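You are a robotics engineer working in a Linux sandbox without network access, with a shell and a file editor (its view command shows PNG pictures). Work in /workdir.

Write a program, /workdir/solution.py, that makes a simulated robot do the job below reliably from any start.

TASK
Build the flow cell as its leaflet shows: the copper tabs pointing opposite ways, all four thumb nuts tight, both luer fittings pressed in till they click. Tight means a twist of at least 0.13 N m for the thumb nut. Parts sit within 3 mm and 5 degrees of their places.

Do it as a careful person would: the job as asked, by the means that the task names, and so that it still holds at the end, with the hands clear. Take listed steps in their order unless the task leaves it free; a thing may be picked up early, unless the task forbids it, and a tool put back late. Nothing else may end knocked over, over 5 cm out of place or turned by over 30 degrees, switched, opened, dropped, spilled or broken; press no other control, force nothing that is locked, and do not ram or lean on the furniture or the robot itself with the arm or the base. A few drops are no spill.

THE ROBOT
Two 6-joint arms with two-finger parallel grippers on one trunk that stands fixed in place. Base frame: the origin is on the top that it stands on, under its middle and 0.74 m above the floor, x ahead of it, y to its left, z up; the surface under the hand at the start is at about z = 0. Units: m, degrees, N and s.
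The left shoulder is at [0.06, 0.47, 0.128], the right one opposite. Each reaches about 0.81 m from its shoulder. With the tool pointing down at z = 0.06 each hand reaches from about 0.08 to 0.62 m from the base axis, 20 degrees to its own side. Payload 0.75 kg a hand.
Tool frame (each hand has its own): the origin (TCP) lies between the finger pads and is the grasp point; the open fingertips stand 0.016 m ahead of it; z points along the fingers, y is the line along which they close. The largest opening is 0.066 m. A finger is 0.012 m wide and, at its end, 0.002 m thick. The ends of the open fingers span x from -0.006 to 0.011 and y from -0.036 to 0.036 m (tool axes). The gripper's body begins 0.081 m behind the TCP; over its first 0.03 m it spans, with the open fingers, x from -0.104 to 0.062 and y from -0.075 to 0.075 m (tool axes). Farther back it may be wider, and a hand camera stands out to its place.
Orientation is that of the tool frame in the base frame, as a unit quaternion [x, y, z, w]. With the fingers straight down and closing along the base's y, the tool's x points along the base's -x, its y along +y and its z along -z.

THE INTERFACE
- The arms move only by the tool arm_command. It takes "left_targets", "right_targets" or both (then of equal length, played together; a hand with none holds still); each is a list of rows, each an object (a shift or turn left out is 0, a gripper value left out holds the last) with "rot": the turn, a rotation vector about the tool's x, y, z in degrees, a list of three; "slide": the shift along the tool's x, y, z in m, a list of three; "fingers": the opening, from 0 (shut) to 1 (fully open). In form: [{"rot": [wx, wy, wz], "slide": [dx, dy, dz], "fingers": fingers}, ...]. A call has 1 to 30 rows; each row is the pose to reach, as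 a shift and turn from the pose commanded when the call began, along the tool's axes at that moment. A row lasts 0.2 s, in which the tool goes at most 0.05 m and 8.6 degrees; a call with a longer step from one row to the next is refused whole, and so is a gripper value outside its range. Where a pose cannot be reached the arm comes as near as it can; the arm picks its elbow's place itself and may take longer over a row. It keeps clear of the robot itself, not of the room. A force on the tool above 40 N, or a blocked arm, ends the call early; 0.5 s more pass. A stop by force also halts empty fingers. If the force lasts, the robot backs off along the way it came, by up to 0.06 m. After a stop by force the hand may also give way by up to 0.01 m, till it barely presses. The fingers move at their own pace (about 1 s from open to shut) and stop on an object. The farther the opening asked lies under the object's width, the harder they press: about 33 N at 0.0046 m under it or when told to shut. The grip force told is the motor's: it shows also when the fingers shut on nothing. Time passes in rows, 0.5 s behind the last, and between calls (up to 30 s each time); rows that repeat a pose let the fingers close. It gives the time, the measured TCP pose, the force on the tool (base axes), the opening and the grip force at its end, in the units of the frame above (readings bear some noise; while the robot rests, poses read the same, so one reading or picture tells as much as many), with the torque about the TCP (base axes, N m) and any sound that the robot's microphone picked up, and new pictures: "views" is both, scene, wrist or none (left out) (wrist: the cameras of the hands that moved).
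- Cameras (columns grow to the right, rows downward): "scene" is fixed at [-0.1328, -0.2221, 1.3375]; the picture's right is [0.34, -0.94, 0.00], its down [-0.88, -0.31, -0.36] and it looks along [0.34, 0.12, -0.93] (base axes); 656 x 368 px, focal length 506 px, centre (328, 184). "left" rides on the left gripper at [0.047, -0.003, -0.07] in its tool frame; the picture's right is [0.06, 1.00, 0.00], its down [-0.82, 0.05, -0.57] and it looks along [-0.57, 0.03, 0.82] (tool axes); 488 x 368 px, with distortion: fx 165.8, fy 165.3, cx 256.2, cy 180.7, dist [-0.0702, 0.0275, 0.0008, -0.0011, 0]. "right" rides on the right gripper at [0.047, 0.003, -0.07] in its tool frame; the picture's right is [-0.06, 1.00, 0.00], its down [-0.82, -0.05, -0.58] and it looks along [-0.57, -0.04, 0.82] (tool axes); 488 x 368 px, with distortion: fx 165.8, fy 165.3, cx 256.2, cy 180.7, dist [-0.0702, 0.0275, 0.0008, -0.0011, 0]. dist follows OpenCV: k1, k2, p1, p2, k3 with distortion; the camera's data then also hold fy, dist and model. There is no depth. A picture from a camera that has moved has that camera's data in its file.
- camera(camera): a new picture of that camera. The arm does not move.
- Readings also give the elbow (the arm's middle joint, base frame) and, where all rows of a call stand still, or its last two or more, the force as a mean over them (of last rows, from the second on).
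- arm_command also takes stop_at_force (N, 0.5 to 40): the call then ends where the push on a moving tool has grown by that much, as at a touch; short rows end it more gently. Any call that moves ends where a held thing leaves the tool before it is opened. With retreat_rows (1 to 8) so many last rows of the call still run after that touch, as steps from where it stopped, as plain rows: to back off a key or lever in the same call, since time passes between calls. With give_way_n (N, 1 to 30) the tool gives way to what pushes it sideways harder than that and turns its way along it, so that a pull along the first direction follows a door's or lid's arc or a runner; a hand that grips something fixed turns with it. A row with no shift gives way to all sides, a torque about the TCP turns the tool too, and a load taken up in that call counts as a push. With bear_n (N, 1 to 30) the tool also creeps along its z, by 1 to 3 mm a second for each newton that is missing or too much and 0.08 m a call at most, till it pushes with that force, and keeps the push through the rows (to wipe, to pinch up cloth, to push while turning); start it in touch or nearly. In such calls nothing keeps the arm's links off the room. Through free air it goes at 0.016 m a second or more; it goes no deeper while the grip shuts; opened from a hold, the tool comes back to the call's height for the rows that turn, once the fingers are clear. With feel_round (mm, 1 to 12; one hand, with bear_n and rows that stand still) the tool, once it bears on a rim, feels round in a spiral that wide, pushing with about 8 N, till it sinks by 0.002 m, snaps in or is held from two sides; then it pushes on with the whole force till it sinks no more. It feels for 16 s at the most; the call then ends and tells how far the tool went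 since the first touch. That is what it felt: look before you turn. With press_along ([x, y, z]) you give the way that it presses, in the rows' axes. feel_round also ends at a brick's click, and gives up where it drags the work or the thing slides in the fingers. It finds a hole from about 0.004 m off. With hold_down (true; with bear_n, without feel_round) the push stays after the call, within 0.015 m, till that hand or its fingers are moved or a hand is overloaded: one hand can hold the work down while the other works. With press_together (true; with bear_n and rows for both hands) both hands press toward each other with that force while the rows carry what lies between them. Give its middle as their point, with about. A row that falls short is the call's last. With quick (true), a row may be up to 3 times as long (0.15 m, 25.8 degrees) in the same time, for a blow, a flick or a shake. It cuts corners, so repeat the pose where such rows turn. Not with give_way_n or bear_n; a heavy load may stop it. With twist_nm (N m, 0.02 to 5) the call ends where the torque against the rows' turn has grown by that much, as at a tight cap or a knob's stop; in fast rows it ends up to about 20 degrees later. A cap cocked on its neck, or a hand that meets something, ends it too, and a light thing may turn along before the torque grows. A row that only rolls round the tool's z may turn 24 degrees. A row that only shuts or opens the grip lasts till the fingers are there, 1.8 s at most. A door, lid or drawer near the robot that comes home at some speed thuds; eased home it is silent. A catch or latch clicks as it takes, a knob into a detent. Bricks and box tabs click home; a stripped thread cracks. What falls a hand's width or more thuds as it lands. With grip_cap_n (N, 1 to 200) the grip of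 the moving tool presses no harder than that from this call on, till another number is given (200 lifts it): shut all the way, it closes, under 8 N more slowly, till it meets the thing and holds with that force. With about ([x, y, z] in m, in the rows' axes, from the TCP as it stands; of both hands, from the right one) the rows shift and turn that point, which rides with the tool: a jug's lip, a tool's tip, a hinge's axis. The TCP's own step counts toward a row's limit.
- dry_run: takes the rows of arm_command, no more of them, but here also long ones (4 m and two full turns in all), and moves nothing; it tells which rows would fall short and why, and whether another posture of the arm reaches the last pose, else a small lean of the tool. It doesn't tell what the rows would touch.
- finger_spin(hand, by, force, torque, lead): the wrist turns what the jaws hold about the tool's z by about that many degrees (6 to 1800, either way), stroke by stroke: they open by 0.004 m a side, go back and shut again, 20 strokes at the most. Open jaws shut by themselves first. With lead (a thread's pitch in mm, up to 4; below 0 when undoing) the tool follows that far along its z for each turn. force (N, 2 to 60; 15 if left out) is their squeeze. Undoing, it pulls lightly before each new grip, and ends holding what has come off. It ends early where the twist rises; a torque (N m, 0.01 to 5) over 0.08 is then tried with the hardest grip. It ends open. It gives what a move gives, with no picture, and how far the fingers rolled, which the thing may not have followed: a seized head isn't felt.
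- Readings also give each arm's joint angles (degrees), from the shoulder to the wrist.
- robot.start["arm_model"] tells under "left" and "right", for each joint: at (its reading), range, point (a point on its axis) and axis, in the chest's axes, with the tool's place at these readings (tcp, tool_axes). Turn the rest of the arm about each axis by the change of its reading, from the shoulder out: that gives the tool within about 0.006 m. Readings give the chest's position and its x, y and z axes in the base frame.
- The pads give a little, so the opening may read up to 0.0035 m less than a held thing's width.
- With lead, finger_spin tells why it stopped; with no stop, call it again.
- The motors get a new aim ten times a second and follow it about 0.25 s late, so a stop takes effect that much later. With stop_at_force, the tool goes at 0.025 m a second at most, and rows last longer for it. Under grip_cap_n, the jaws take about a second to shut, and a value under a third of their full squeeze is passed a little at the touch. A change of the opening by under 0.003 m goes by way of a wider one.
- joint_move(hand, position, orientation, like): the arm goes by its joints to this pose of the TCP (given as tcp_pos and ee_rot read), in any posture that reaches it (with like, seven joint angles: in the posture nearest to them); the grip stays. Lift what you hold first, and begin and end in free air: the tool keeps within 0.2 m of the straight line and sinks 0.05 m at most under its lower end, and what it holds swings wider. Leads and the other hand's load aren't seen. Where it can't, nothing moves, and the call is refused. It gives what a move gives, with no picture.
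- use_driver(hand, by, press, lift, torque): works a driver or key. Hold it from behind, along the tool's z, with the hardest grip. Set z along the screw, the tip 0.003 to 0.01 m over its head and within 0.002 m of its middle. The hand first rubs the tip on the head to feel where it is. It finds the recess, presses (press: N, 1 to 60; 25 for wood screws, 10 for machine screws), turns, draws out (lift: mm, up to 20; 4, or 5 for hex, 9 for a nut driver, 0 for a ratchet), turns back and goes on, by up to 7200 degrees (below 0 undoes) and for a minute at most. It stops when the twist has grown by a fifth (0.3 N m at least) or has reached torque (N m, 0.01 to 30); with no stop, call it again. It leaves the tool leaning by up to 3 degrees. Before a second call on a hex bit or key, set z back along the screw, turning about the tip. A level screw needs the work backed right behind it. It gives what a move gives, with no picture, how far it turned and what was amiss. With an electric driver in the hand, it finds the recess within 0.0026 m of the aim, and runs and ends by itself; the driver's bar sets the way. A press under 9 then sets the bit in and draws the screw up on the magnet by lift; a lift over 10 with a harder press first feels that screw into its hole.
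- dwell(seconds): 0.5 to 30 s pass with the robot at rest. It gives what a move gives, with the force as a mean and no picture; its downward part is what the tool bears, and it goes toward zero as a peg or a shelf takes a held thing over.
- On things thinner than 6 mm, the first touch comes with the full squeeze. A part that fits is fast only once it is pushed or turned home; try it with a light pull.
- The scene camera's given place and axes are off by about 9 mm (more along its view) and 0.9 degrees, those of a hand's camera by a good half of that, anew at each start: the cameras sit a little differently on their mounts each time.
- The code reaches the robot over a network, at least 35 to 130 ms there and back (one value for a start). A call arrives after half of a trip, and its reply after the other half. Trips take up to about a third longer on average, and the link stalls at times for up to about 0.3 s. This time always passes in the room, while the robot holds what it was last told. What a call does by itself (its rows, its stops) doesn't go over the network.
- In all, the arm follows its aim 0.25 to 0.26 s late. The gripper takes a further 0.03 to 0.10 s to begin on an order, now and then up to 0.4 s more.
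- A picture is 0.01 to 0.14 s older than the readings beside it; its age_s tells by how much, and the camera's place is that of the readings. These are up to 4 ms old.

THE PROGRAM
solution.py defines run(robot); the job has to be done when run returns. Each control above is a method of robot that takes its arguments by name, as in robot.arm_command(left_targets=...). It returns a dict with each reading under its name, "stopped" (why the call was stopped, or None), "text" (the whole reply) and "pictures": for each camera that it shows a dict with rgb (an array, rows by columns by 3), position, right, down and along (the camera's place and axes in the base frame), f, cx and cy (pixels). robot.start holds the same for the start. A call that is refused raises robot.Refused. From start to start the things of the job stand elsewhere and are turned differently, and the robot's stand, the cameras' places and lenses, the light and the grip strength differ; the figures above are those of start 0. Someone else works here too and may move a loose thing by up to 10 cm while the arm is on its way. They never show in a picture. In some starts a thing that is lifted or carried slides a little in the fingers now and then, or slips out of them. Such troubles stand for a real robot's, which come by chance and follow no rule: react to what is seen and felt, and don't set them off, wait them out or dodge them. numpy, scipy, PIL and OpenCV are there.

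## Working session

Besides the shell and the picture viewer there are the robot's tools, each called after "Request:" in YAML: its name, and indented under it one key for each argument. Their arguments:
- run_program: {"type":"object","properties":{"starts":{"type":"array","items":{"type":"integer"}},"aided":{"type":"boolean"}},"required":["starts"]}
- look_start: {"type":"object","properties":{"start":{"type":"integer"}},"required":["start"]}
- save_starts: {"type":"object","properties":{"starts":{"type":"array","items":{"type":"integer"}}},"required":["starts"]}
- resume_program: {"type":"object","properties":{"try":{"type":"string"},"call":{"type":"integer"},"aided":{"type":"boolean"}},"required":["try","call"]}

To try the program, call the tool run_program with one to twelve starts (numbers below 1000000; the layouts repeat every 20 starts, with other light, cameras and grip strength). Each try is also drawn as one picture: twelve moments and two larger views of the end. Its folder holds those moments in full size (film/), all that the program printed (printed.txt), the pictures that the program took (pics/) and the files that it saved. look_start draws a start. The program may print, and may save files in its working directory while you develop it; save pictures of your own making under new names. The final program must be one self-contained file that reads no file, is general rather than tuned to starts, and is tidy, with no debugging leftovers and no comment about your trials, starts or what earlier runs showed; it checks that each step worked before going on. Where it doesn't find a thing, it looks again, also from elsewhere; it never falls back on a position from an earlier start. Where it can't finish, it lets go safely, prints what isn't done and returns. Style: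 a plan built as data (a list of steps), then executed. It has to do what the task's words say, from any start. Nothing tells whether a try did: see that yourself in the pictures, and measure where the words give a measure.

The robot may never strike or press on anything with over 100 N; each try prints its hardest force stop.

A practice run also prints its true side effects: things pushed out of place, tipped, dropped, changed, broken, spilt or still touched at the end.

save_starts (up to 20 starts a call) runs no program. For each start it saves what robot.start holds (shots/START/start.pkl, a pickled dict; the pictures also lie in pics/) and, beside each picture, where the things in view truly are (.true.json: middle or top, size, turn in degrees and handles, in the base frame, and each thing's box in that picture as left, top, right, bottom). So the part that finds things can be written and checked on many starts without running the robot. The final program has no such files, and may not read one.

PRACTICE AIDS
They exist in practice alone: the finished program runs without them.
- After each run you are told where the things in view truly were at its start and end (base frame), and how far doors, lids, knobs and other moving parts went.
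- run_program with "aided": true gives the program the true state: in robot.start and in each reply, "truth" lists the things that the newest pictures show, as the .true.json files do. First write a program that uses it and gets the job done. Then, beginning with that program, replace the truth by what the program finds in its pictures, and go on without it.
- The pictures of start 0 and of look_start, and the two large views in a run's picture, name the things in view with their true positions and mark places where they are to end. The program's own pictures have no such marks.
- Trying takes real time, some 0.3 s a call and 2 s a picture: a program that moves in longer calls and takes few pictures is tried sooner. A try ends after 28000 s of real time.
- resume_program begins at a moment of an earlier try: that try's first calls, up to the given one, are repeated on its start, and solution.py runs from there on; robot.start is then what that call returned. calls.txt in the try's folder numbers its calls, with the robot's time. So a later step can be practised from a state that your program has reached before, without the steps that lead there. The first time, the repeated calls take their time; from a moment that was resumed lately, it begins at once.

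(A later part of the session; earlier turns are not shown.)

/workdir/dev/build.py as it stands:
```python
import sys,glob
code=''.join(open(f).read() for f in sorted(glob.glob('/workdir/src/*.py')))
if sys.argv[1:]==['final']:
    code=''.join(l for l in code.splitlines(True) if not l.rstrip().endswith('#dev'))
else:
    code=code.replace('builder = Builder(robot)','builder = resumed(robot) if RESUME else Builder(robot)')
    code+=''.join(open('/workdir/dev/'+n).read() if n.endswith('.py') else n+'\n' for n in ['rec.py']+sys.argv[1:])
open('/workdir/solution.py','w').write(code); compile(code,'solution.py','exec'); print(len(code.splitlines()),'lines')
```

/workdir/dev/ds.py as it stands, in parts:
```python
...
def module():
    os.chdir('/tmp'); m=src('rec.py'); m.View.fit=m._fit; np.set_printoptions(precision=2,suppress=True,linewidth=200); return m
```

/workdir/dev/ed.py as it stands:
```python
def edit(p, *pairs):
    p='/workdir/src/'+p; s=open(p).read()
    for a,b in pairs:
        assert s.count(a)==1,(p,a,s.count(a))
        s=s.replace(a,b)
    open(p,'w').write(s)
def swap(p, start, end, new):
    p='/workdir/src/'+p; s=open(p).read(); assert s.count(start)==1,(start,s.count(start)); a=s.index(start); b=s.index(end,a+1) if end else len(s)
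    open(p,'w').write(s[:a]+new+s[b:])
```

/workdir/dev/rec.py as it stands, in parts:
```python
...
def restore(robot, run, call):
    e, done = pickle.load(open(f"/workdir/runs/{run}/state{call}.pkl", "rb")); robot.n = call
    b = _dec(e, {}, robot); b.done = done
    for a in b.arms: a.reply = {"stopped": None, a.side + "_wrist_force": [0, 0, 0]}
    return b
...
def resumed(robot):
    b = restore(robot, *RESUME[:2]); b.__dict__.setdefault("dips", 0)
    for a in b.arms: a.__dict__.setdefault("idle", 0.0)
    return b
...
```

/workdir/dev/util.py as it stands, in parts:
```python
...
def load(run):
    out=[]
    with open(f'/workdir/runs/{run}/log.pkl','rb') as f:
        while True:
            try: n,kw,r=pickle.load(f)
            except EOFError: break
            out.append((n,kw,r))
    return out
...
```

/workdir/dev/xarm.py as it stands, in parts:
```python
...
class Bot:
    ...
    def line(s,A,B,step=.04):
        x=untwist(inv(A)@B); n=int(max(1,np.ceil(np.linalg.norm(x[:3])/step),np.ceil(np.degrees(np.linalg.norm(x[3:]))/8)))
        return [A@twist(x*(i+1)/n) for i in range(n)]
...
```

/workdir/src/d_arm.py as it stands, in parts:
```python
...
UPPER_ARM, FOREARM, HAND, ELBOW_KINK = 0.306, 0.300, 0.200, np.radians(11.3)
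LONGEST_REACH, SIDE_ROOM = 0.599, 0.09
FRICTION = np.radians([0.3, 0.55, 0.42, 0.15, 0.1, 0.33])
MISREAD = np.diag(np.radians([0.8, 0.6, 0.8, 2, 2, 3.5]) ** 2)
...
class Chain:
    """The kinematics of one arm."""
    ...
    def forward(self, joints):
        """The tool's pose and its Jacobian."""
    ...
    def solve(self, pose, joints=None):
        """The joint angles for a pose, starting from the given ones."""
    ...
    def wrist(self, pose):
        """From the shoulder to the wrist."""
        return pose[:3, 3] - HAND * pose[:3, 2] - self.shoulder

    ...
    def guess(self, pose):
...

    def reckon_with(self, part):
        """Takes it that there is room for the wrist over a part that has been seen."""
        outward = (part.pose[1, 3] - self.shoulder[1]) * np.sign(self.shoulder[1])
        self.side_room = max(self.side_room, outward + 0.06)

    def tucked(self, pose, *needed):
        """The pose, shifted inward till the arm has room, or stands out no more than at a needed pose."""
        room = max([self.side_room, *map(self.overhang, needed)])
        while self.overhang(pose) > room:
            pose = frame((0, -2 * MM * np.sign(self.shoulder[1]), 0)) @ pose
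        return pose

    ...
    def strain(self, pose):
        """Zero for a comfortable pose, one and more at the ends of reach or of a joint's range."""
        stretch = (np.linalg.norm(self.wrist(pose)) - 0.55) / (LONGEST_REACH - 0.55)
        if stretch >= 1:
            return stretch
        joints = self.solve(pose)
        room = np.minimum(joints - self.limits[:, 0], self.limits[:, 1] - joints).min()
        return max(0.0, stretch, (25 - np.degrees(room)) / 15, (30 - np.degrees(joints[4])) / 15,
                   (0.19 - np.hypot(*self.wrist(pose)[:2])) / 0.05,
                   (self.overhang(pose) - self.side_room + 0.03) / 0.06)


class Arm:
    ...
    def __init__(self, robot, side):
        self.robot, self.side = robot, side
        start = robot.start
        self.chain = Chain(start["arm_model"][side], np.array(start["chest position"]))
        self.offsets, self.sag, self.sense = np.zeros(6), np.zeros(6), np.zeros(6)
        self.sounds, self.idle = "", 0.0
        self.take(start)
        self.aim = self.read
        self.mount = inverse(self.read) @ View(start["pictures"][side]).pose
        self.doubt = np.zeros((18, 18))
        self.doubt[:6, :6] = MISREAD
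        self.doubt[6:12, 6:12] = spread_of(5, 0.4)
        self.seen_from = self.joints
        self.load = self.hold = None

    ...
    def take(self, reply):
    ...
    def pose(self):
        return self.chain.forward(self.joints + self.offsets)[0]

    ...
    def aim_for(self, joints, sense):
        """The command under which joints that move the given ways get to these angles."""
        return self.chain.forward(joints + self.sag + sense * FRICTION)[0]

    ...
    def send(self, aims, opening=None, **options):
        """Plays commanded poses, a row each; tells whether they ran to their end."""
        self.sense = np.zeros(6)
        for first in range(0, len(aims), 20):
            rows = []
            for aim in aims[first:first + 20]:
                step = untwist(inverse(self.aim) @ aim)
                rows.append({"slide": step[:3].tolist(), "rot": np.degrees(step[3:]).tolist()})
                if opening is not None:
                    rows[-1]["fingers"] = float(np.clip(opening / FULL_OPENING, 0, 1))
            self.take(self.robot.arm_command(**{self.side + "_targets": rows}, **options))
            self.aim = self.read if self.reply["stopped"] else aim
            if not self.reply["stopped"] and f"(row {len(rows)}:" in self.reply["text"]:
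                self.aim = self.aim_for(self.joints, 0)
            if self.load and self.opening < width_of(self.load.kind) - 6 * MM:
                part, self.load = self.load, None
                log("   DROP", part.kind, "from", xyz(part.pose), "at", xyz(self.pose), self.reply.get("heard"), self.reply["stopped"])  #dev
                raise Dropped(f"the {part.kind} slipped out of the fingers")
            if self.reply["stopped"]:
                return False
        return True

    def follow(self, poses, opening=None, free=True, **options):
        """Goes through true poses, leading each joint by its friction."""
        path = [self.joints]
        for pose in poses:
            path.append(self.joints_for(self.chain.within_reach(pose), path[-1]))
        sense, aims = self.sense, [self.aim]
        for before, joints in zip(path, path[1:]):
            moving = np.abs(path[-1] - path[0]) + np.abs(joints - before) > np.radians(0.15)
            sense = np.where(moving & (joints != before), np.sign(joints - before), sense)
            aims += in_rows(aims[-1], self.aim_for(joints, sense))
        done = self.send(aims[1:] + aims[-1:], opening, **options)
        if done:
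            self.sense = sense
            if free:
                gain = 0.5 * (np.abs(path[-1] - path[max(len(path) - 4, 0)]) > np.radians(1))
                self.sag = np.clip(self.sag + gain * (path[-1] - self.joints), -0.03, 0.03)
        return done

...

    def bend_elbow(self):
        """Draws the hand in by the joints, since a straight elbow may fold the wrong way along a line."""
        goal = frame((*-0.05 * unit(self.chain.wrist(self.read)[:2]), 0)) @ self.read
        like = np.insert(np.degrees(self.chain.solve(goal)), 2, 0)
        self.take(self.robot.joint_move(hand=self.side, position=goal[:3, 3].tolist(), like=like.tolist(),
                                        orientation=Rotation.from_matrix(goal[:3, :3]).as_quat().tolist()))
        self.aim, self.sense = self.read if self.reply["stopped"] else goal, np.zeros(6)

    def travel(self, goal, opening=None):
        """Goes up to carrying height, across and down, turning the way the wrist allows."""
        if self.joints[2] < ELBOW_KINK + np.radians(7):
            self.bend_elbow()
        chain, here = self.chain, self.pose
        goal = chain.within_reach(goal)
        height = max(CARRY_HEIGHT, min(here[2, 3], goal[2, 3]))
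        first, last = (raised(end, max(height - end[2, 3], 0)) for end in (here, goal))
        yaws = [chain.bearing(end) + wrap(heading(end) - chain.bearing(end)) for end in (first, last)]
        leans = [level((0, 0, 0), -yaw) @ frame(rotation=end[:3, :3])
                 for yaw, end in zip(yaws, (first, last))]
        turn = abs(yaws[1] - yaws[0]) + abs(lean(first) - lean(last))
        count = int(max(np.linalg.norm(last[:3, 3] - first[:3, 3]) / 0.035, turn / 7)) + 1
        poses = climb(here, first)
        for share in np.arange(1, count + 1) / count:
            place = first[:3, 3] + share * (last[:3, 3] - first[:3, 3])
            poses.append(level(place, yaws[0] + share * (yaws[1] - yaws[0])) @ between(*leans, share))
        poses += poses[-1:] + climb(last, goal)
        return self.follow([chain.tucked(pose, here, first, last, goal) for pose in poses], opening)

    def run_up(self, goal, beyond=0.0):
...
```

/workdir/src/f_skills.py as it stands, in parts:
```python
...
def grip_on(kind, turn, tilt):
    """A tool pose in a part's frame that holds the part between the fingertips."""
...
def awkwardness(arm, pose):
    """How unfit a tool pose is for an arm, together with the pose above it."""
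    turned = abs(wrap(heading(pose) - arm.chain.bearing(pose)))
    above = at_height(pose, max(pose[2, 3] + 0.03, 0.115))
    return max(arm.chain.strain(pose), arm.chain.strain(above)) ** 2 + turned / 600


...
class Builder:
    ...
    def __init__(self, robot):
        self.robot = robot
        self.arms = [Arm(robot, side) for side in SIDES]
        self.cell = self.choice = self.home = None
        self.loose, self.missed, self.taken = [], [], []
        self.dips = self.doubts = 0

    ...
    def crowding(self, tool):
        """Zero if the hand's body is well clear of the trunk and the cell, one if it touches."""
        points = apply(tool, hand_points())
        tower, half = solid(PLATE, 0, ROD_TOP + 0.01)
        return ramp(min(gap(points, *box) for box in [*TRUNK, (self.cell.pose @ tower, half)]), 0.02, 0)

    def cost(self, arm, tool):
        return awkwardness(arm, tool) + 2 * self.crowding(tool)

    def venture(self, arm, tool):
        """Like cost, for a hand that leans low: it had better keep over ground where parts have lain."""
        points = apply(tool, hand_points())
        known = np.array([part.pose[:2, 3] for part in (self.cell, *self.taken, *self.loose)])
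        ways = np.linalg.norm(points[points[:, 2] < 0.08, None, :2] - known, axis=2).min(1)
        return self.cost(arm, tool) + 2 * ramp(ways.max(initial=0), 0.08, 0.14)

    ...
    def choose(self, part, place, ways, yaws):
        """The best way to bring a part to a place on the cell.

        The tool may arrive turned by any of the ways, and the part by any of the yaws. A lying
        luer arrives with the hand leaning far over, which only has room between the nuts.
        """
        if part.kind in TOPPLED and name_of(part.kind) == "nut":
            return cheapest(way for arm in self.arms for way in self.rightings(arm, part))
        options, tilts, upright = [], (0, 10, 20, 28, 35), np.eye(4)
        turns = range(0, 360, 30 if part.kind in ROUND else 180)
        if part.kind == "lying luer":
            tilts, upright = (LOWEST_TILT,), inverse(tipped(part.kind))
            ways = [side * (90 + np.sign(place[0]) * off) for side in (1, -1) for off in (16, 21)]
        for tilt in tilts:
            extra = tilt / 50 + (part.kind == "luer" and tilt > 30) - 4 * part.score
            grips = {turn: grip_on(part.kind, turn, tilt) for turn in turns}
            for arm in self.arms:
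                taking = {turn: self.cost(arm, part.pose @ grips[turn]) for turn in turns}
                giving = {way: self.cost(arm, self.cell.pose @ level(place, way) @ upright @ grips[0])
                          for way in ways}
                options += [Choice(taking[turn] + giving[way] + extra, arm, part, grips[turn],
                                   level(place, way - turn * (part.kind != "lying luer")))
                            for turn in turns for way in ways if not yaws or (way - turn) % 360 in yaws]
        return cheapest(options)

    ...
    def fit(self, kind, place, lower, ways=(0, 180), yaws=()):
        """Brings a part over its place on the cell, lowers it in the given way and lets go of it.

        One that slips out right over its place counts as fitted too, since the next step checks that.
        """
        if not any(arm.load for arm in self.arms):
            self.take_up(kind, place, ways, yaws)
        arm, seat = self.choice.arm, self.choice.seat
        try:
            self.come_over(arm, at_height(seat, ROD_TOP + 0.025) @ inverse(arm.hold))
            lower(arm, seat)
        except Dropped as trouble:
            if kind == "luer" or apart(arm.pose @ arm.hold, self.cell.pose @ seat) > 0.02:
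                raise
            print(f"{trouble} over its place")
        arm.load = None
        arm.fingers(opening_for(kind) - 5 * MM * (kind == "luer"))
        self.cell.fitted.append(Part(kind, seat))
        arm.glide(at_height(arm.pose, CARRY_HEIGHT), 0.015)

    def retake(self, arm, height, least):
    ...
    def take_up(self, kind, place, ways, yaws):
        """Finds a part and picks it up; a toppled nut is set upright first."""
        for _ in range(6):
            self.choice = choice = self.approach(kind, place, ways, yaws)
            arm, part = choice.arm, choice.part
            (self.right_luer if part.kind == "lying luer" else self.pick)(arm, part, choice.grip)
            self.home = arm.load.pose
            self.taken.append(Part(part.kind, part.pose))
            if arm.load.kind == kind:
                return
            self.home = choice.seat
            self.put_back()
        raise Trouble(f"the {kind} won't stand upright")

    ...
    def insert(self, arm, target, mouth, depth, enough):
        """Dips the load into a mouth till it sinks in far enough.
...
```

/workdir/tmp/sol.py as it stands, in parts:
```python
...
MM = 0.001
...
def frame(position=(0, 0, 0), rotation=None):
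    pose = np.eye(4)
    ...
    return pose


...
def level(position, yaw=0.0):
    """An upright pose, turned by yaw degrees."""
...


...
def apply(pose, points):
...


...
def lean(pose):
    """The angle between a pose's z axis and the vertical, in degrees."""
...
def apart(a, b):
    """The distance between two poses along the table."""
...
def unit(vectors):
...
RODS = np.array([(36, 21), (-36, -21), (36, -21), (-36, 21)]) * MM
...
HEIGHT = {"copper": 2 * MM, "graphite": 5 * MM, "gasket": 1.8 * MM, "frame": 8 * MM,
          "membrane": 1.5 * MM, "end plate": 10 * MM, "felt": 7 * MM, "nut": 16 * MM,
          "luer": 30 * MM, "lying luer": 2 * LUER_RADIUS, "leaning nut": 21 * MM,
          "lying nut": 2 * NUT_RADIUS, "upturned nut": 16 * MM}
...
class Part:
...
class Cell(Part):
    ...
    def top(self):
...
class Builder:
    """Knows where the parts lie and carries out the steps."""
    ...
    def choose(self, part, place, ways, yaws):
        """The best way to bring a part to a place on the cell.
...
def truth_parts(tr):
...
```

```bash
cd /workdir/dev; cat > /tmp/e1.py <<'E'
from ed import *
edit('d_arm.py',
('''LONGEST_REACH, SIDE_ROOM = 0.599, 0.09
''','''LONGEST_REACH, SIDE_ROOM, PEDESTAL_RADIUS = 0.599, 0.09, 0.1
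CROSSBAR = np.array([(0, y, z) for y in (-75, 75) for z in (-81, -140)]) * MM
'''),
('''    def reckon_with(self, part):
''','''    def leeway(self, pose):
        """How far the crossbar of the hand keeps from the arm's own pedestal."""
        ends = apply(pose, CROSSBAR) - self.shoulder
        ends[:, 2] = np.maximum(ends[:, 2], 0)
        return np.linalg.norm(ends, axis=1).min() - PEDESTAL_RADIUS

    def reckon_with(self, part):
'''),
('''                   (0.19 - np.hypot(*self.wrist(pose)[:2])) / 0.05,
''','''                   (0.19 - np.hypot(*self.wrist(pose)[:2])) / 0.05, (0.03 - self.leeway(pose)) / 0.02,
'''),
('''        self.sounds, self.idle = "", 0.0
''','''        self.sounds, self.idle, self.adrift = "", 0.0, False
'''),
('''            if not self.reply["stopped"] and f"(row {len(rows)}:" in self.reply["text"]:
                self.aim = self.aim_for(self.joints, 0)
''','''            if not self.reply["stopped"] and "out of reach" in self.reply["text"]:
                self.guess_aim()
'''),
('''    def follow(self, poses''','''    def guess_aim(self):
        """After rows that fell short, the robot aims at about where the tool has got to."""
        guess, self.adrift = self.aim_for(self.joints, 0), True
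        if np.linalg.norm(guess[:3, 3] - self.aim[:3, 3]) > 5 * MM:
            self.aim = guess

    def follow(self, poses'''),
('''            self.bend_elbow()
''','''            self.bend_elbow()
'''),
('''        return self.follow([chain.tucked(pose, here, first, last, goal) for pose in poses], opening)
''','''        arrived = self.follow([chain.tucked(pose, here, first, last, goal) for pose in poses], opening)
        if arrived and self.adrift:
            self.jump(self.joints + self.sag)
        return arrived
'''))
swap('d_arm.py','    def bend_elbow(self):','    def travel(','''    def jump(self, joints):
        """Moves by the joints; after that, the robot's aim is known exactly."""
        goal, self.adrift = self.chain.forward(joints)[0], False
        self.take(self.robot.joint_move(hand=self.side, position=goal[:3, 3].tolist(),
                                        orientation=Rotation.from_matrix(goal[:3, :3]).as_quat().tolist(),
                                        like=np.insert(np.degrees(joints), 2, 0).tolist()))
        self.aim, self.sense = self.read if self.reply["stopped"] else goal, np.zeros(6)

    def bend_elbow(self):
        """Draws the hand in by the joints, since a straight elbow may fold the wrong way along a line."""
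        inward = -0.05 * unit(self.chain.wrist(self.read)[:2])
        self.jump(self.chain.solve(frame((*inward, 0)) @ self.read))

''')
edit('f_skills.py',
('''        self.loose, self.missed, self.taken = [], [], []
''','''        self.loose, self.missed, self.taken, self.tried = [], [], [], []
'''),
('''                taking = {turn: self.cost(arm, part.pose @ grips[turn]) for turn in turns}
''','''                taking = {turn: self.cost(arm, part.pose @ grip) + 0.4 * self.tries(arm, part, grip)
                          for turn, grip in grips.items()}
'''),
('''    def venture(self, arm, tool):
''','''    def tries(self, arm, part, grip):
        """How often a grip has come to nothing since a part was last fitted."""
        return sum(old.arm is arm and apart(old.part.pose, part.pose) < 0.03 and np.allclose(old.grip, grip)
                   for old in self.tried)

    def venture(self, arm, tool):
'''),
('''        self.cell.fitted.append(Part(kind, seat))
''','''        self.cell.fitted.append(Part(kind, seat))
        self.tried = []
'''),
('''            arm, part = choice.arm, choice.part
            (self.right_luer''','''            self.tried.append(choice)
            arm, part = choice.arm, choice.part
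            (self.right_luer'''))
E
python3 - <<'E'
import sys; sys.path.insert(0,'/workdir/dev'); exec(open('/tmp/e1.py').read())
E
python3 - <<'E'
s=open('/workdir/dev/rec.py').read()
s=s.replace('''b.__dict__.setdefault("dips", 0)
    for a in b.arms: a.__dict__.setdefault("idle", 0.0)''','''b.__dict__.setdefault("tried", [])
    for a in b.arms: a.__dict__.setdefault("adrift", False)''')
open('/workdir/dev/rec.py','w').write(s)
E
cat > t43.py <<'E'
from util import *
import ds,re
M=ds.module(); globals().update({k:v for k,v in vars(M).items() if not k.startswith('_') and k not in('load',)})
st=load('033_start303')[0][2]; ch=Chain(st['arm_model']['right'],np.array(st['chest position']))
last=None
for b,z,tilt,turn,T in pickle.load(open('/workdir/tmp/B.pkl','rb')):
    if (b,z,tilt)!=last: print(f'\n{b:4} {z:5} {tilt:2}:',end=''); last=(b,z,tilt)
    print(f' {ch.leeway(T)*1000:3.0f}/{ch.strain(T):.1f}',end='')
class R: pass
b=restore(R(),'033_start303',142); b.tried=[]
part=[p for p in b.loose if p.kind=='membrane'][0]; arm=b.arms[0]; print()
for turn in(0,180):
  for tilt in(0,10,20,28,35):
    g=grip_on('membrane',turn,tilt)
    print(turn,tilt,'take',round(b.cost(arm,part.pose@g),2),round(arm.chain.leeway(part.pose@g)*1000),'give',[(round(awkwardness(arm,T),2),round(b.crowding(T),2)) for T in [b.cell.pose@level((0,0,b.cell.top()),w)@grip_on('membrane',0,tilt) for w in(0,180)]])
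E
python3 t43.py | sed 's/np.float64//g'
```

```text
  30  0.02  0:  36/0.7  19/0.6   0/1.5  19/0.6  35/0.7  50/1.2  36/0.7  19/0.6   0/1.5  19/0.6  34/0.7
  30  0.02 20:  46/1.0  29/0.1  -0/1.5  -1/1.6  13/1.3  73/1.1  16/1.2  -1/1.6  -0/1.5  29/0.1  41/1.0
  30  0.02 38:  63/1.4  41/0.7   8/1.1   9/1.1  -5/1.7  50/2.2  -5/1.7   8/1.1   8/1.1  37/0.7  60/1.4
  30  0.07  0:  24/1.0   2/1.4 -11/2.1   5/1.2  24/1.0  44/1.4  26/0.9   6/1.2 -11/2.0   2/1.4  21/1.1
  30  0.07 20:  47/0.9  24/0.4  -6/1.8 -12/2.1   2/2.0  26/2.6   4/1.9  -9/1.9  -7/1.9  22/0.4  42/0.9
  30  0.07 38:  69/1.2  40/0.4   2/1.4 -12/2.1 -24/2.8  19/3.0 -24/2.7 -12/2.1   0/1.5  37/0.4  69/1.2
  30 0.135 38: -24/2.7  -3/3.5  -5/2.5
 -50  0.02  0:   1/1.7  19/1.8  31/1.4  56/1.3  42/1.6  23/1.8   2/1.8  19/1.8  31/1.4
 -50  0.02 20:  13/1.1  12/1.0  19/1.1  74/1.2  13/1.4  12/2.2   5/2.5  26/2.6  39/2.3
 -50  0.02 38:  20/0.5  14/0.8  -5/1.7  51/2.2   2/1.5   4/2.5   8/3.0  37/3.4  56/3.1
  90  0.02  0:  36/1.1  13/0.9  -6/1.8  11/1.0  29/1.3  53/1.6  36/1.1  13/0.9  -6/1.8   9/1.1
  90  0.02 20:  49/1.0  29/0.1  11/0.9   4/1.3  15/1.3  67/1.5  10/1.5   5/1.2  -3/1.6  17/0.6
  90  0.02 38:  66/1.4  39/0.7  19/0.6   8/1.1 -12/2.1  41/2.2  -1/1.5  -5/1.8   7/1.2  31/0.8
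0 0 take 1.05 11 give [((0.17), (0.39)), ((0.13), (0.39))]
0 10 take 1.88 4 give [((0.17), (0.64)), ((0.14), (0.64))]
0 20 take 2.58 -1 give [((0.18), (0.98)), ((0.15), (0.98))]
0 28 take 2.92 -3 give [((0.18), (0.62)), ((0.15), (0.62))]
0 35 take 3.02 -4 give [((0.19), (0.34)), ((0.16), (0.34))]
180 0 take 1.45 7 give [((0.17), (0.39)), ((0.13), (0.39))]
180 10 take 0.71 16 give [((0.17), (0.64)), ((0.14), (0.64))]
180 20 take 0.66 25 give [((0.18), (0.98)), ((0.15), (0.98))]
180 28 take 0.43 33 give [((0.18), (0.62)), ((0.15), (0.62))]
180 35 take 0.26 40 give [((0.19), (0.34)), ((0.16), (0.34))]
```

```bash
cd /workdir/dev; python3 - <<'E'
from ed import *
edit('d_arm.py',('''CROSSBAR = np.array([(0, y, z) for y in (-75, 75) for z in (-81, -140)]) * MM
''','''CROSSBAR = np.array([(x, y, z) for x in (-30, 30) for y in (-75, 75) for z in (-81, -140)]) * MM
'''))
E
python3 t43.py | sed 's/np.float64//g' | head -8;  python3 t43.py | sed 's/np.float64//g' | tail -10; ls ../shots/3 ../shots/3/pics; cat > t44.py <<'E'
from util import *
import ds,json,glob
M=ds.module(); globals().update({k:v for k,v in vars(M).items() if not k.startswith('_') and k not in('load',)})
class R: pass
for s in range(20):
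    r=R(); r.start=pickle.load(open(f'/workdir/shots/{s}/start.pkl','rb')); b=Builder(r)
    P=[]
    for f in glob.glob(f'/workdir/shots/{s}/pics/*.true.json'):
        for p in truth_parts(json.load(open(f))):
            if (p.kind in HEIGHT or p.kind=='cell') and not any(apart(p.pose,q.pose)<.005 for q in P): P.append(p)
    b.cell=[p for p in P if p.kind=='cell'][0]; out=[]
    for p in P:
        if p.kind=='cell': continue
        for a in b.arms: a.chain.reckon_with(p) if (p.pose[1,3]*a.chain.shoulder[1]>0) else None
        z={'copper':.024,'graphite':.026,'gasket':.031,'frame':.033,'membrane':.041,'felt':.043,'end plate':.059}.get(p.kind)
        c=b.choose(p,(0,0,z),(0,180),()) if z else b.choose(p,(*RODS[0],.074),range(0,360,30),()) if p.kind=='nut' else b.choose(p,(.013,0,.061),(0,180),())
        T=p.pose@c.grip; l=c.arm.chain.leeway(T)
        if l<.03 or c.arm.chain.strain(T)>.8 or 180-lean(c.grip)>25: out.append(f'{p.kind}:{c.arm.side[0]} tilt{180-lean(c.grip):.0f} lee{l*1000:.0f} str{c.arm.chain.strain(T):.2f}')
    print(s,len(P),out)
E
python3 t44.py
```

```text
  30  0.02  0:   6/1.2  -1/1.6   4/1.3  -1/1.6   5/1.3  25/1.2   6/1.2  -1/1.6   4/1.3  -1/1.6   4/1.3
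  30  0.02 20:  18/1.0   6/1.2  -4/1.7 -13/2.1 -16/2.3  47/1.1 -13/2.2 -13/2.1  -4/1.7   6/1.2  13/1.0
  30  0.02 38:  39/1.4  20/0.7  -0/1.5   7/1.2 -27/2.8  30/2.2 -27/2.8   6/1.2  -0/1.5  16/0.7  36/1.4
  30  0.07  0:  -5/1.7 -18/2.4  -7/1.8 -15/2.3  -6/1.8  20/1.4  -3/1.7 -15/2.2  -6/1.8 -18/2.4  -8/1.9
  30  0.07 20:  21/0.9   3/1.4  -8/1.9 -27/2.9 -27/2.9   4/2.6 -26/2.8 -24/2.7  -9/1.9   1/1.5  16/0.9
  30  0.07 38:  47/1.2  22/0.4  -5/1.7 -20/2.5 -54/4.2  -2/3.0 -54/4.2 -20/2.5  -6/1.8  18/0.6  47/1.2
  30 0.135 38: -40/3.5 -32/3.5 -34/3.2
0 0 take 2.46 -1 give [((0.17), (0.39)), ((0.13), (0.39))]
0 10 take 2.91 -3 give [((0.17), (0.64)), ((0.14), (0.64))]
0 20 take 2.96 -3 give [((0.18), (0.98)), ((0.15), (0.98))]
0 28 take 2.78 -2 give [((0.18), (0.62)), ((0.15), (0.62))]
0 35 take 2.53 -1 give [((0.19), (0.34)), ((0.16), (0.34))]
180 0 take 2.75 -2 give [((0.17), (0.39)), ((0.13), (0.39))]
180 10 take 2.11 2 give [((0.17), (0.64)), ((0.14), (0.64))]
180 20 take 1.28 9 give [((0.18), (0.98)), ((0.15), (0.98))]
180 28 take 0.67 17 give [((0.18), (0.62)), ((0.15), (0.62))]
180 35 take 0.33 24 give [((0.19), (0.34)), ((0.16), (0.34))]
../shots/3:
pics
start.pkl

../shots/3/pics:
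000_left.json
000_left.png
000_left.true.json
000_right.json
000_right.png
000_right.true.json
000_scene.json
000_scene.png
000_scene.true.json
0 16 ['copper:l tilt35 lee61 str0.29', 'graphite:l tilt35 lee455 str0.11', 'gasket:l tilt35 lee213 str0.16', 'membrane:r tilt0 lee28 str0.36', 'gasket:l tilt35 lee186 str0.00', 'graphite:l tilt35 lee266 str0.00', 'copper:r tilt35 lee31 str0.00']
1 16 ['copper:l tilt35 lee90 str0.00', 'graphite:r tilt35 lee51 str0.00', 'gasket:l tilt35 lee232 str0.00', 'frame:l tilt35 lee167 str0.00', 'gasket:l tilt35 lee262 str0.00', 'graphite:l tilt35 lee307 str0.00', 'copper:r tilt28 lee115 str0.00', 'end plate:l tilt28 lee179 str0.00']
2 16 ['copper:l tilt35 lee100 str0.00', 'graphite:l tilt35 lee437 str0.11', 'gasket:l tilt35 lee251 str0.00', 'frame:l tilt35 lee192 str0.03', 'gasket:l tilt35 lee262 str0.00', 'graphite:l tilt35 lee319 str0.00', 'copper:r tilt28 lee28 str0.09']
3 16 ['graphite:r tilt35 lee21 str0.47', 'gasket:r tilt35 lee418 str0.16', 'membrane:r tilt35 lee27 str0.14', 'gasket:l tilt35 lee74 str0.00', 'graphite:l tilt35 lee170 str0.18', 'copper:r tilt35 lee92 str0.00', 'nut:r tilt28 lee424 str0.00']
4 16 ['copper:l tilt35 lee49 str0.08', 'graphite:r tilt35 lee83 str0.00', 'gasket:l tilt35 lee203 str0.06', 'frame:r tilt35 lee379 str0.00', 'gasket:l tilt35 lee186 str0.00', 'graphite:l tilt35 lee260 str0.00', 'copper:r tilt35 lee137 str0.00', 'nut:l tilt28 lee378 str0.00']
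5 16 ['membrane:r tilt0 lee11 str0.97', 'gasket:l tilt35 lee43 str0.25', 'graphite:l tilt35 lee162 str0.84', 'copper:r tilt28 lee84 str0.20']
6 16 ['copper:l tilt28 lee84 str0.00', 'graphite:r tilt35 lee87 str0.00', 'gasket:l tilt35 lee227 str0.00', 'frame:l tilt35 lee176 str0.27', 'gasket:l tilt35 lee228 str0.00', 'graphite:l tilt35 lee292 str0.00', 'copper:r tilt35 lee142 str0.00', 'nut:l tilt28 lee341 str0.00']
7 16 ['copper:r tilt35 lee437 str0.32', 'graphite:r tilt35 lee70 str0.23', 'gasket:r tilt35 lee358 str0.00', 'frame:r tilt35 lee318 str0.03', 'membrane:r tilt0 lee13 str0.84', 'graphite:r tilt35 lee411 str0.34', 'copper:r tilt28 lee103 str0.00']
8 16 ['copper:l tilt28 lee80 str0.00', 'graphite:r tilt35 lee138 str0.06', 'gasket:l tilt35 lee222 str0.00', 'gasket:l tilt35 lee224 str0.00', 'graphite:l tilt35 lee288 str0.00', 'copper:r tilt35 lee136 str0.00']
9 16 ['copper:l tilt35 lee51 str0.00', 'graphite:r tilt35 lee140 str0.31', 'gasket:l tilt35 lee196 str0.00', 'frame:r tilt35 lee422 str0.00', 'gasket:l tilt35 lee223 str0.00', 'graphite:l tilt35 lee270 str0.00', 'copper:r tilt35 lee119 str0.00', 'end plate:l tilt28 lee139 str0.00', 'nut:l tilt35 lee384 str0.00', 'nut:r tilt28 lee150 str0.21']
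10 16 ['copper:l tilt35 lee43 str0.00', 'graphite:r tilt35 lee109 str0.00', 'gasket:l tilt35 lee196 str0.00', 'frame:l tilt35 lee145 str0.31', 'gasket:l tilt35 lee204 str0.00', 'graphite:l tilt35 lee262 str0.00', 'copper:r tilt35 lee133 str0.00']
11 16 ['copper:l tilt28 lee35 str0.00', 'graphite:r tilt35 lee103 str0.00', 'gasket:l tilt35 lee174 str0.00', 'gasket:l tilt35 lee198 str0.00', 'graphite:l tilt35 lee246 str0.00', 'copper:r tilt35 lee139 str0.00']
12 16 ['copper:r tilt35 lee379 str0.00', 'graphite:r tilt35 lee56 str0.00', 'gasket:r tilt28 lee353 str0.00', 'gasket:l tilt35 lee135 str0.85', 'graphite:l tilt35 lee258 str0.84', 'copper:r tilt28 lee142 str0.00', 'end plate:r tilt35 lee433 str0.72']
13 16 ['copper:l tilt35 lee70 str0.22', 'graphite:r tilt35 lee124 str0.08', 'gasket:l tilt35 lee223 str0.07', 'gasket:l tilt35 lee198 str0.00', 'graphite:l tilt35 lee277 str0.00', 'copper:r tilt35 lee123 str0.00', 'nut:r tilt28 lee355 str0.00']
14 16 ['copper:r tilt28 lee333 str0.00', 'graphite:r tilt35 lee26 str0.21', 'gasket:r tilt35 lee249 str0.00', 'membrane:r tilt0 lee25 str0.25', 'gasket:r tilt35 lee403 str0.18', 'graphite:r tilt35 lee311 str0.00', 'copper:r tilt28 lee116 str0.00', 'nut:r tilt35 lee469 str0.50']
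15 16 ['copper:r tilt35 lee453 str0.38', 'graphite:r tilt35 lee36 str0.00', 'gasket:l tilt35 lee238 str0.14', 'membrane:r tilt0 lee21 str0.45', 'gasket:l tilt35 lee203 str0.00', 'graphite:l tilt35 lee289 str0.00', 'copper:r tilt35 lee123 str0.00', 'end plate:l tilt35 lee135 str0.00']
16 16 ['copper:l tilt35 lee25 str0.25', 'graphite:r tilt35 lee124 str0.07', 'gasket:l tilt35 lee179 str0.00', 'frame:r tilt35 lee396 str0.21', 'gasket:l tilt35 lee179 str0.00', 'graphite:l tilt35 lee242 str0.00', 'copper:r tilt35 lee123 str0.00']
17 16 ['copper:r tilt28 lee399 str0.00', 'graphite:r tilt35 lee37 str0.00', 'gasket:r tilt35 lee406 str0.00', 'graphite:r tilt35 lee288 str0.15', 'copper:r tilt28 lee113 str0.00']
18 16 ['copper:l tilt35 lee70 str0.00', 'graphite:r tilt35 lee129 str0.00', 'gasket:l tilt35 lee211 str0.00', 'gasket:l tilt35 lee244 str0.00', 'graphite:l tilt35 lee287 str0.00', 'copper:r tilt28 lee139 str0.00', 'nut:r tilt28 lee423 str0.00']
19 16 ['copper:l tilt28 lee53 str0.01', 'graphite:r tilt35 lee83 str0.67', 'gasket:l tilt35 lee196 str0.00', 'gasket:l tilt35 lee190 str0.00', 'graphite:l tilt35 lee256 str0.00', 'copper:r tilt35 lee42 str0.00', 'nut:l tilt28 lee344 str0.00']
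```

```bash
cd /workdir; for r in 300 305 314 308; do echo $r $(awk '/^STEP stack/{k=$3} /^CHOICE/{c=$0} /at grip/{if(k){print c; k=""}}' runs/033_start$r/trace.txt | sed -E 's/CHOICE (end )?([a-z]+) (.)[a-z]+ ([-0-9.]+) tilt ([0-9]+).*/\2:\3\5(\4)/'); done; grep -h "^CHOICE membrane" runs/0[23]*/trace.txt | awk '{print $3,$4,$6,$8,$9}' | tr -d '[' | awk '{k=int($4/20)" "int($5/20); if(!(k in s)){s[k]=1; print}}' | awk '$4<230' | head -20
```

```text
300 copper:l35(1.99) graphite:l35(1.47) gasket:l35(1.52) frame:r0(1.12) membrane:r0(2.26) frame:l10(0.8) gasket:l10(0.72) graphite:l10(0.33) copper:r0(0.14) plate:l10(0.38)
305 copper:r28(2.16) graphite:r0(2.06) gasket:l35(1.59) frame:r0(1.11) membrane:r0(3.12) frame:l0(0.27) gasket:l0(0.33) graphite:l10(0.32) copper:l0(0.63) plate:l0(0.39)
314 copper:r28(2.06) graphite:r35(1.79) gasket:r35(1.7) frame:r0(1.45) membrane:r0(1.24) frame:r0(0.38) gasket:r35(1.7) graphite:r10(0.51) copper:r0(0.39) plate:r20(0.67)
308 copper:l28(1.92) graphite:r35(1.53) gasket:l35(1.66) frame:r0(1.14) membrane:r0(0.91) frame:l0(0.42) gasket:l0(0.52) graphite:l10(0.31) copper:r0(0.16) plate:l10(0.32)
right 0.12 0 187. -292.
right 0.13 0 178. -315.7
right 0.26 0 211. -364.
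right 0.12 0 187. -322.
right 0.12 0 183.1 -317.6
right 0.87 0 157. -292.
right 0.88 0 155.8 -310.2
right 1.22 0 193. -370.
right 1.02 0 208. -352.
right 0.85 0 160. -283.
right 1.1 0 154. -331.
right 1.24 0 153.8 -340.
right 1.68 0 208. -427.
right 3.28 10 133. -319.
right 3.75 10 130. -331.
```

```bash
cd /workdir; python3 dev/build.py 'RESUME=("033_start303",129,4)' 'PEDESTAL_RADIUS=0.0'
```

```text
2165 lines
```

Request:
resume_program:
  try: "033_start303"
  call: 129
  aided: true

```text
start 303: the program ran to its end; ended at 453 s after 80 calls; force stops 0; side effects: none; picture: runs/035_start303/film.png
truly, at the start (base frame, m): cell base middle [0.282, -0.035, 0.041], turned -17.0 degrees; copper collector middle [0.127, 0.272, 0.016], turned 100.0 degrees; graphite electrode middle [0.168, -0.246, 0.018], turned -71.0 degrees; gasket middle [0.238, 0.154, 0.016], turned -80.0 degrees; flow frame middle [0.149, 0.139, 0.019], turned -80.0 degrees; membrane plate middle [0.209, -0.364, 0.016], turned -71.0 degrees; flow frame middle [0.253, -0.216, 0.019], turned -71.0 degrees; gasket middle [0.306, 0.292, 0.016], turned -80.0 degrees; graphite electrode middle [0.327, 0.169, 0.018], turned -80.0 degrees; copper collector middle [0.297, -0.344, 0.016], turned -71.0 degrees; end plate middle [0.218, 0.277, 0.02], turned -80.0 degrees; carbon felt block middle [0.338, -0.186, 0.019], turned -71.0 degrees; thumb nut middle [0.161, -0.073, 0.008], turned 107.0 degrees; thumb nut middle [0.421, -0.056, 0.008], turned -69.0 degrees; thumb nut middle [0.497, -0.016, 0.008], turned -64.0 degrees; thumb nut middle [0.464, -0.107, 0.008], turned -91.0 degrees
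truly, at the end (base frame, m): cell base middle [0.282, -0.035, 0.041], turned -17.0 degrees; copper collector middle [0.127, 0.272, 0.016], turned 100.0 degrees; graphite electrode middle [0.282, -0.035, 0.029], turned 163.0 degrees; gasket middle [0.238, 0.154, 0.016], turned -80.0 degrees; flow frame middle [0.282, -0.035, 0.047], turned 163.0 degrees; membrane plate middle [0.283, -0.035, 0.042], turned 163.0 degrees; flow frame middle [0.282, -0.035, 0.037], turned 163.0 degrees; gasket middle [0.282, -0.035, 0.032], turned -17.0 degrees; graphite electrode middle [0.327, 0.169, 0.018], turned -80.0 degrees; copper collector middle [0.272, -0.032, 0.025], turned 163.0 degrees; end plate middle [0.218, 0.277, 0.02], turned -80.0 degrees; carbon felt block middle [0.338, -0.186, 0.019], turned -71.0 degrees; thumb nut middle [0.161, -0.073, 0.008], turned 107.0 degrees; thumb nut middle [0.421, -0.056, 0.008], turned -69.0 degrees; thumb nut middle [0.497, -0.016, 0.008], turned -64.0 degrees; thumb nut middle [0.464, -0.107, 0.008], turned -91.0 degrees
stack membrane: the fingers didn't get hold of the membrane
The flow cell is built.
```

```bash
cd /workdir; grep -E "STEP|CHOICE|reach|joint_move|at grip|settle|TROUBLE|miss|CHECK" runs/035_start303/trace.txt | tr -s ' ' | cut -c1-150 | head -40; grep -n joint_move runs/035_start303/calls.txt; python3 dev/build.py 'RESUME=("033_start303",129,2)'
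```

```text
STEP stack membrane attempt 0 call 129
CHOICE membrane right 1.04 tilt 0 [ 238. -391. 15. 109.6 0. ] call 131
CHOICE membrane right 1.31 tilt 0 [ 208.4 -370.5 15. 107.4 0.1] call 133
 settle 0 [-0.7 2.1 -0.1] -0.3
 settle 1 [-0.2 1. 0.6] -0.4
 # 140 arm_command right hand out of reach, approached as far as the arm can: row 3 (row 3: the arm would meet the robot's body; short by 0.005 m and 
 at grip [ 0.7 0. -9.5 0.2 0. 0.3] 2.5
TROUBLE stack membrane the fingers didn't get hold of the membrane
STEP stack membrane attempt 1 call 143
CHOICE membrane right 1.33 tilt 0 [ 208.1 -370.2 15. 107.4 0.1] call 143
CHOICE membrane right 1.32 tilt 0 [ 208.7 -370.4 15.1 107.3 0. ] call 147
 settle 0 [ 0.2 -0.5 -3.3] -0.5
 settle 1 [-1.1 -0.8 0.4] 0.1
 settle 2 [-1. 0. 0.6] 0.2
 at grip [-0.8 0.2 0.1 -0.1 -0. -0.3] 2.7
 settle 0 [ 1.9 0.5 -2.5] -0.3
 settle 1 [-1.4 -0.4 -0.3] 0.2
 settle 2 [-0.8 0.1 -0.7] 0.1
 miss [-0.7 -0.4 -1.3 -0.2 0.2 0.1] [-1.6, -1.9, 1.3]
 miss [-0.2 0.1 -8. 0.2 0.1 0.1] [1.5, 0.6, 2.3]
SAVED 170 clock 377.5 real 348 cpu 14 {'arm_command': (29, 75), 'camera': (11, 10), 'joint_move': (1, 1)}
STEP bed_down membrane attempt 0 call 170
 CHECK membrane 1.0 0.62 [ 0.8 -0.1 0.7 -0.4 0.7 -0.6]
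SAVED 171 clock 377.5 real 349 cpu 14 {'arm_command': (29, 75), 'camera': (12, 10), 'joint_move': (1, 1)}
STEP stack frame attempt 0 call 171
CHOICE frame left 0.99 tilt 0 [166. 119. 15. 101.7 0. ] call 171
CHOICE frame left 0.99 tilt 0 [148.4 140.1 15.2 100.7 0.1] call 174
 settle 0 [ 1.5 0.6 -0.3] -0.5
 settle 1 [2. 0.1 0.6] 0.2
 settle 2 [ 0.8 -0. -0.3] -0.1
 at grip [-1.2 0.5 -1.3 -0.2 0. 0.3] 2.2
 settle 0 [-0.6 0.7 -3.2] -0.0
 settle 1 [-0.1 0.4 0.1] -0.0
 miss [-0. 0.2 -0.2 0.2 0.1 -0. ] [4.3, -11.8, 0.4]
 miss [-0.4 -1.1 1.4 -1. -0.4 -0.2] [3.4, -9.0, 6.8]
 miss [ 0.3 -0.4 1.3 -0.8 -0.3 0.1] [3.9, -10.1, 6.9]
 miss [ 0.2 -0.2 1.1 -1. -0.3 -0.1] [3.7, -8.8, 5.6]
 miss [ 0.3 0.5 0.9 -0.7 -0.3 -0.1] [2.7, -10.2, 5.9]
 miss [-2.7 0.3 -8.9 -0.2 -0.2 -0.4] [1.7, -7.6, 0.4]
SAVED 205 clock 444.8 real 451 cpu 20 {'arm_command': (52, 161), 'camera': (23, 21), 'joint_move': (1, 1)}
146:146 333.0 s joint_move
2164 lines
```

Request:
resume_program:
  try: "033_start303"
  call: 129
  aided: true

```text
start 303: the program ran to its end; ended at 340 s after 26 calls; force stops 0; side effects: none; picture: runs/036_start303/film.png
truly, at the start (base frame, m): cell base middle [0.282, -0.035, 0.041], turned -17.0 degrees; copper collector middle [0.127, 0.272, 0.016], turned 100.0 degrees; graphite electrode middle [0.168, -0.246, 0.018], turned -71.0 degrees; gasket middle [0.238, 0.154, 0.016], turned -80.0 degrees; flow frame middle [0.149, 0.139, 0.019], turned -80.0 degrees; membrane plate middle [0.209, -0.364, 0.016], turned -71.0 degrees; flow frame middle [0.253, -0.216, 0.019], turned -71.0 degrees; gasket middle [0.306, 0.292, 0.016], turned -80.0 degrees; graphite electrode middle [0.327, 0.169, 0.018], turned -80.0 degrees; copper collector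 middle [0.297, -0.344, 0.016], turned -71.0 degrees; end plate middle [0.218, 0.277, 0.02], turned -80.0 degrees; carbon felt block middle [0.338, -0.186, 0.019], turned -71.0 degrees; thumb nut middle [0.161, -0.073, 0.008], turned 107.0 degrees; thumb nut middle [0.421, -0.056, 0.008], turned -69.0 degrees; thumb nut middle [0.497, -0.016, 0.008], turned -64.0 degrees; thumb nut middle [0.464, -0.107, 0.008], turned -91.0 degrees
truly, at the end (base frame, m): cell base middle [0.282, -0.035, 0.041], turned -17.0 degrees; copper collector middle [0.127, 0.272, 0.016], turned 100.0 degrees; graphite electrode middle [0.281, -0.035, 0.029], turned 163.0 degrees; gasket middle [0.238, 0.154, 0.016], turned -80.0 degrees; flow frame middle [0.149, 0.139, 0.019], turned -80.0 degrees; membrane plate middle [0.282, -0.035, 0.042], turned -17.0 degrees; flow frame middle [0.282, -0.036, 0.037], turned 163.0 degrees; gasket middle [0.282, -0.035, 0.032], turned -17.0 degrees; graphite electrode middle [0.327, 0.169, 0.018], turned -80.0 degrees; copper collector middle [0.272, -0.032, 0.025], turned 163.0 degrees; end plate middle [0.218, 0.277, 0.02], turned -80.0 degrees; carbon felt block middle [0.338, -0.186, 0.019], turned -71.0 degrees; thumb nut middle [0.161, -0.073, 0.008], turned 107.0 degrees; thumb nut middle [0.421, -0.056, 0.008], turned -69.0 degrees; thumb nut middle [0.497, -0.016, 0.008], turned -64.0 degrees; thumb nut middle [0.464, -0.107, 0.008], turned -91.0 degrees
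The flow cell is built.
```

```bash
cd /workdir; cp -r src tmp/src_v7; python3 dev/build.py
```

```text
2163 lines
```

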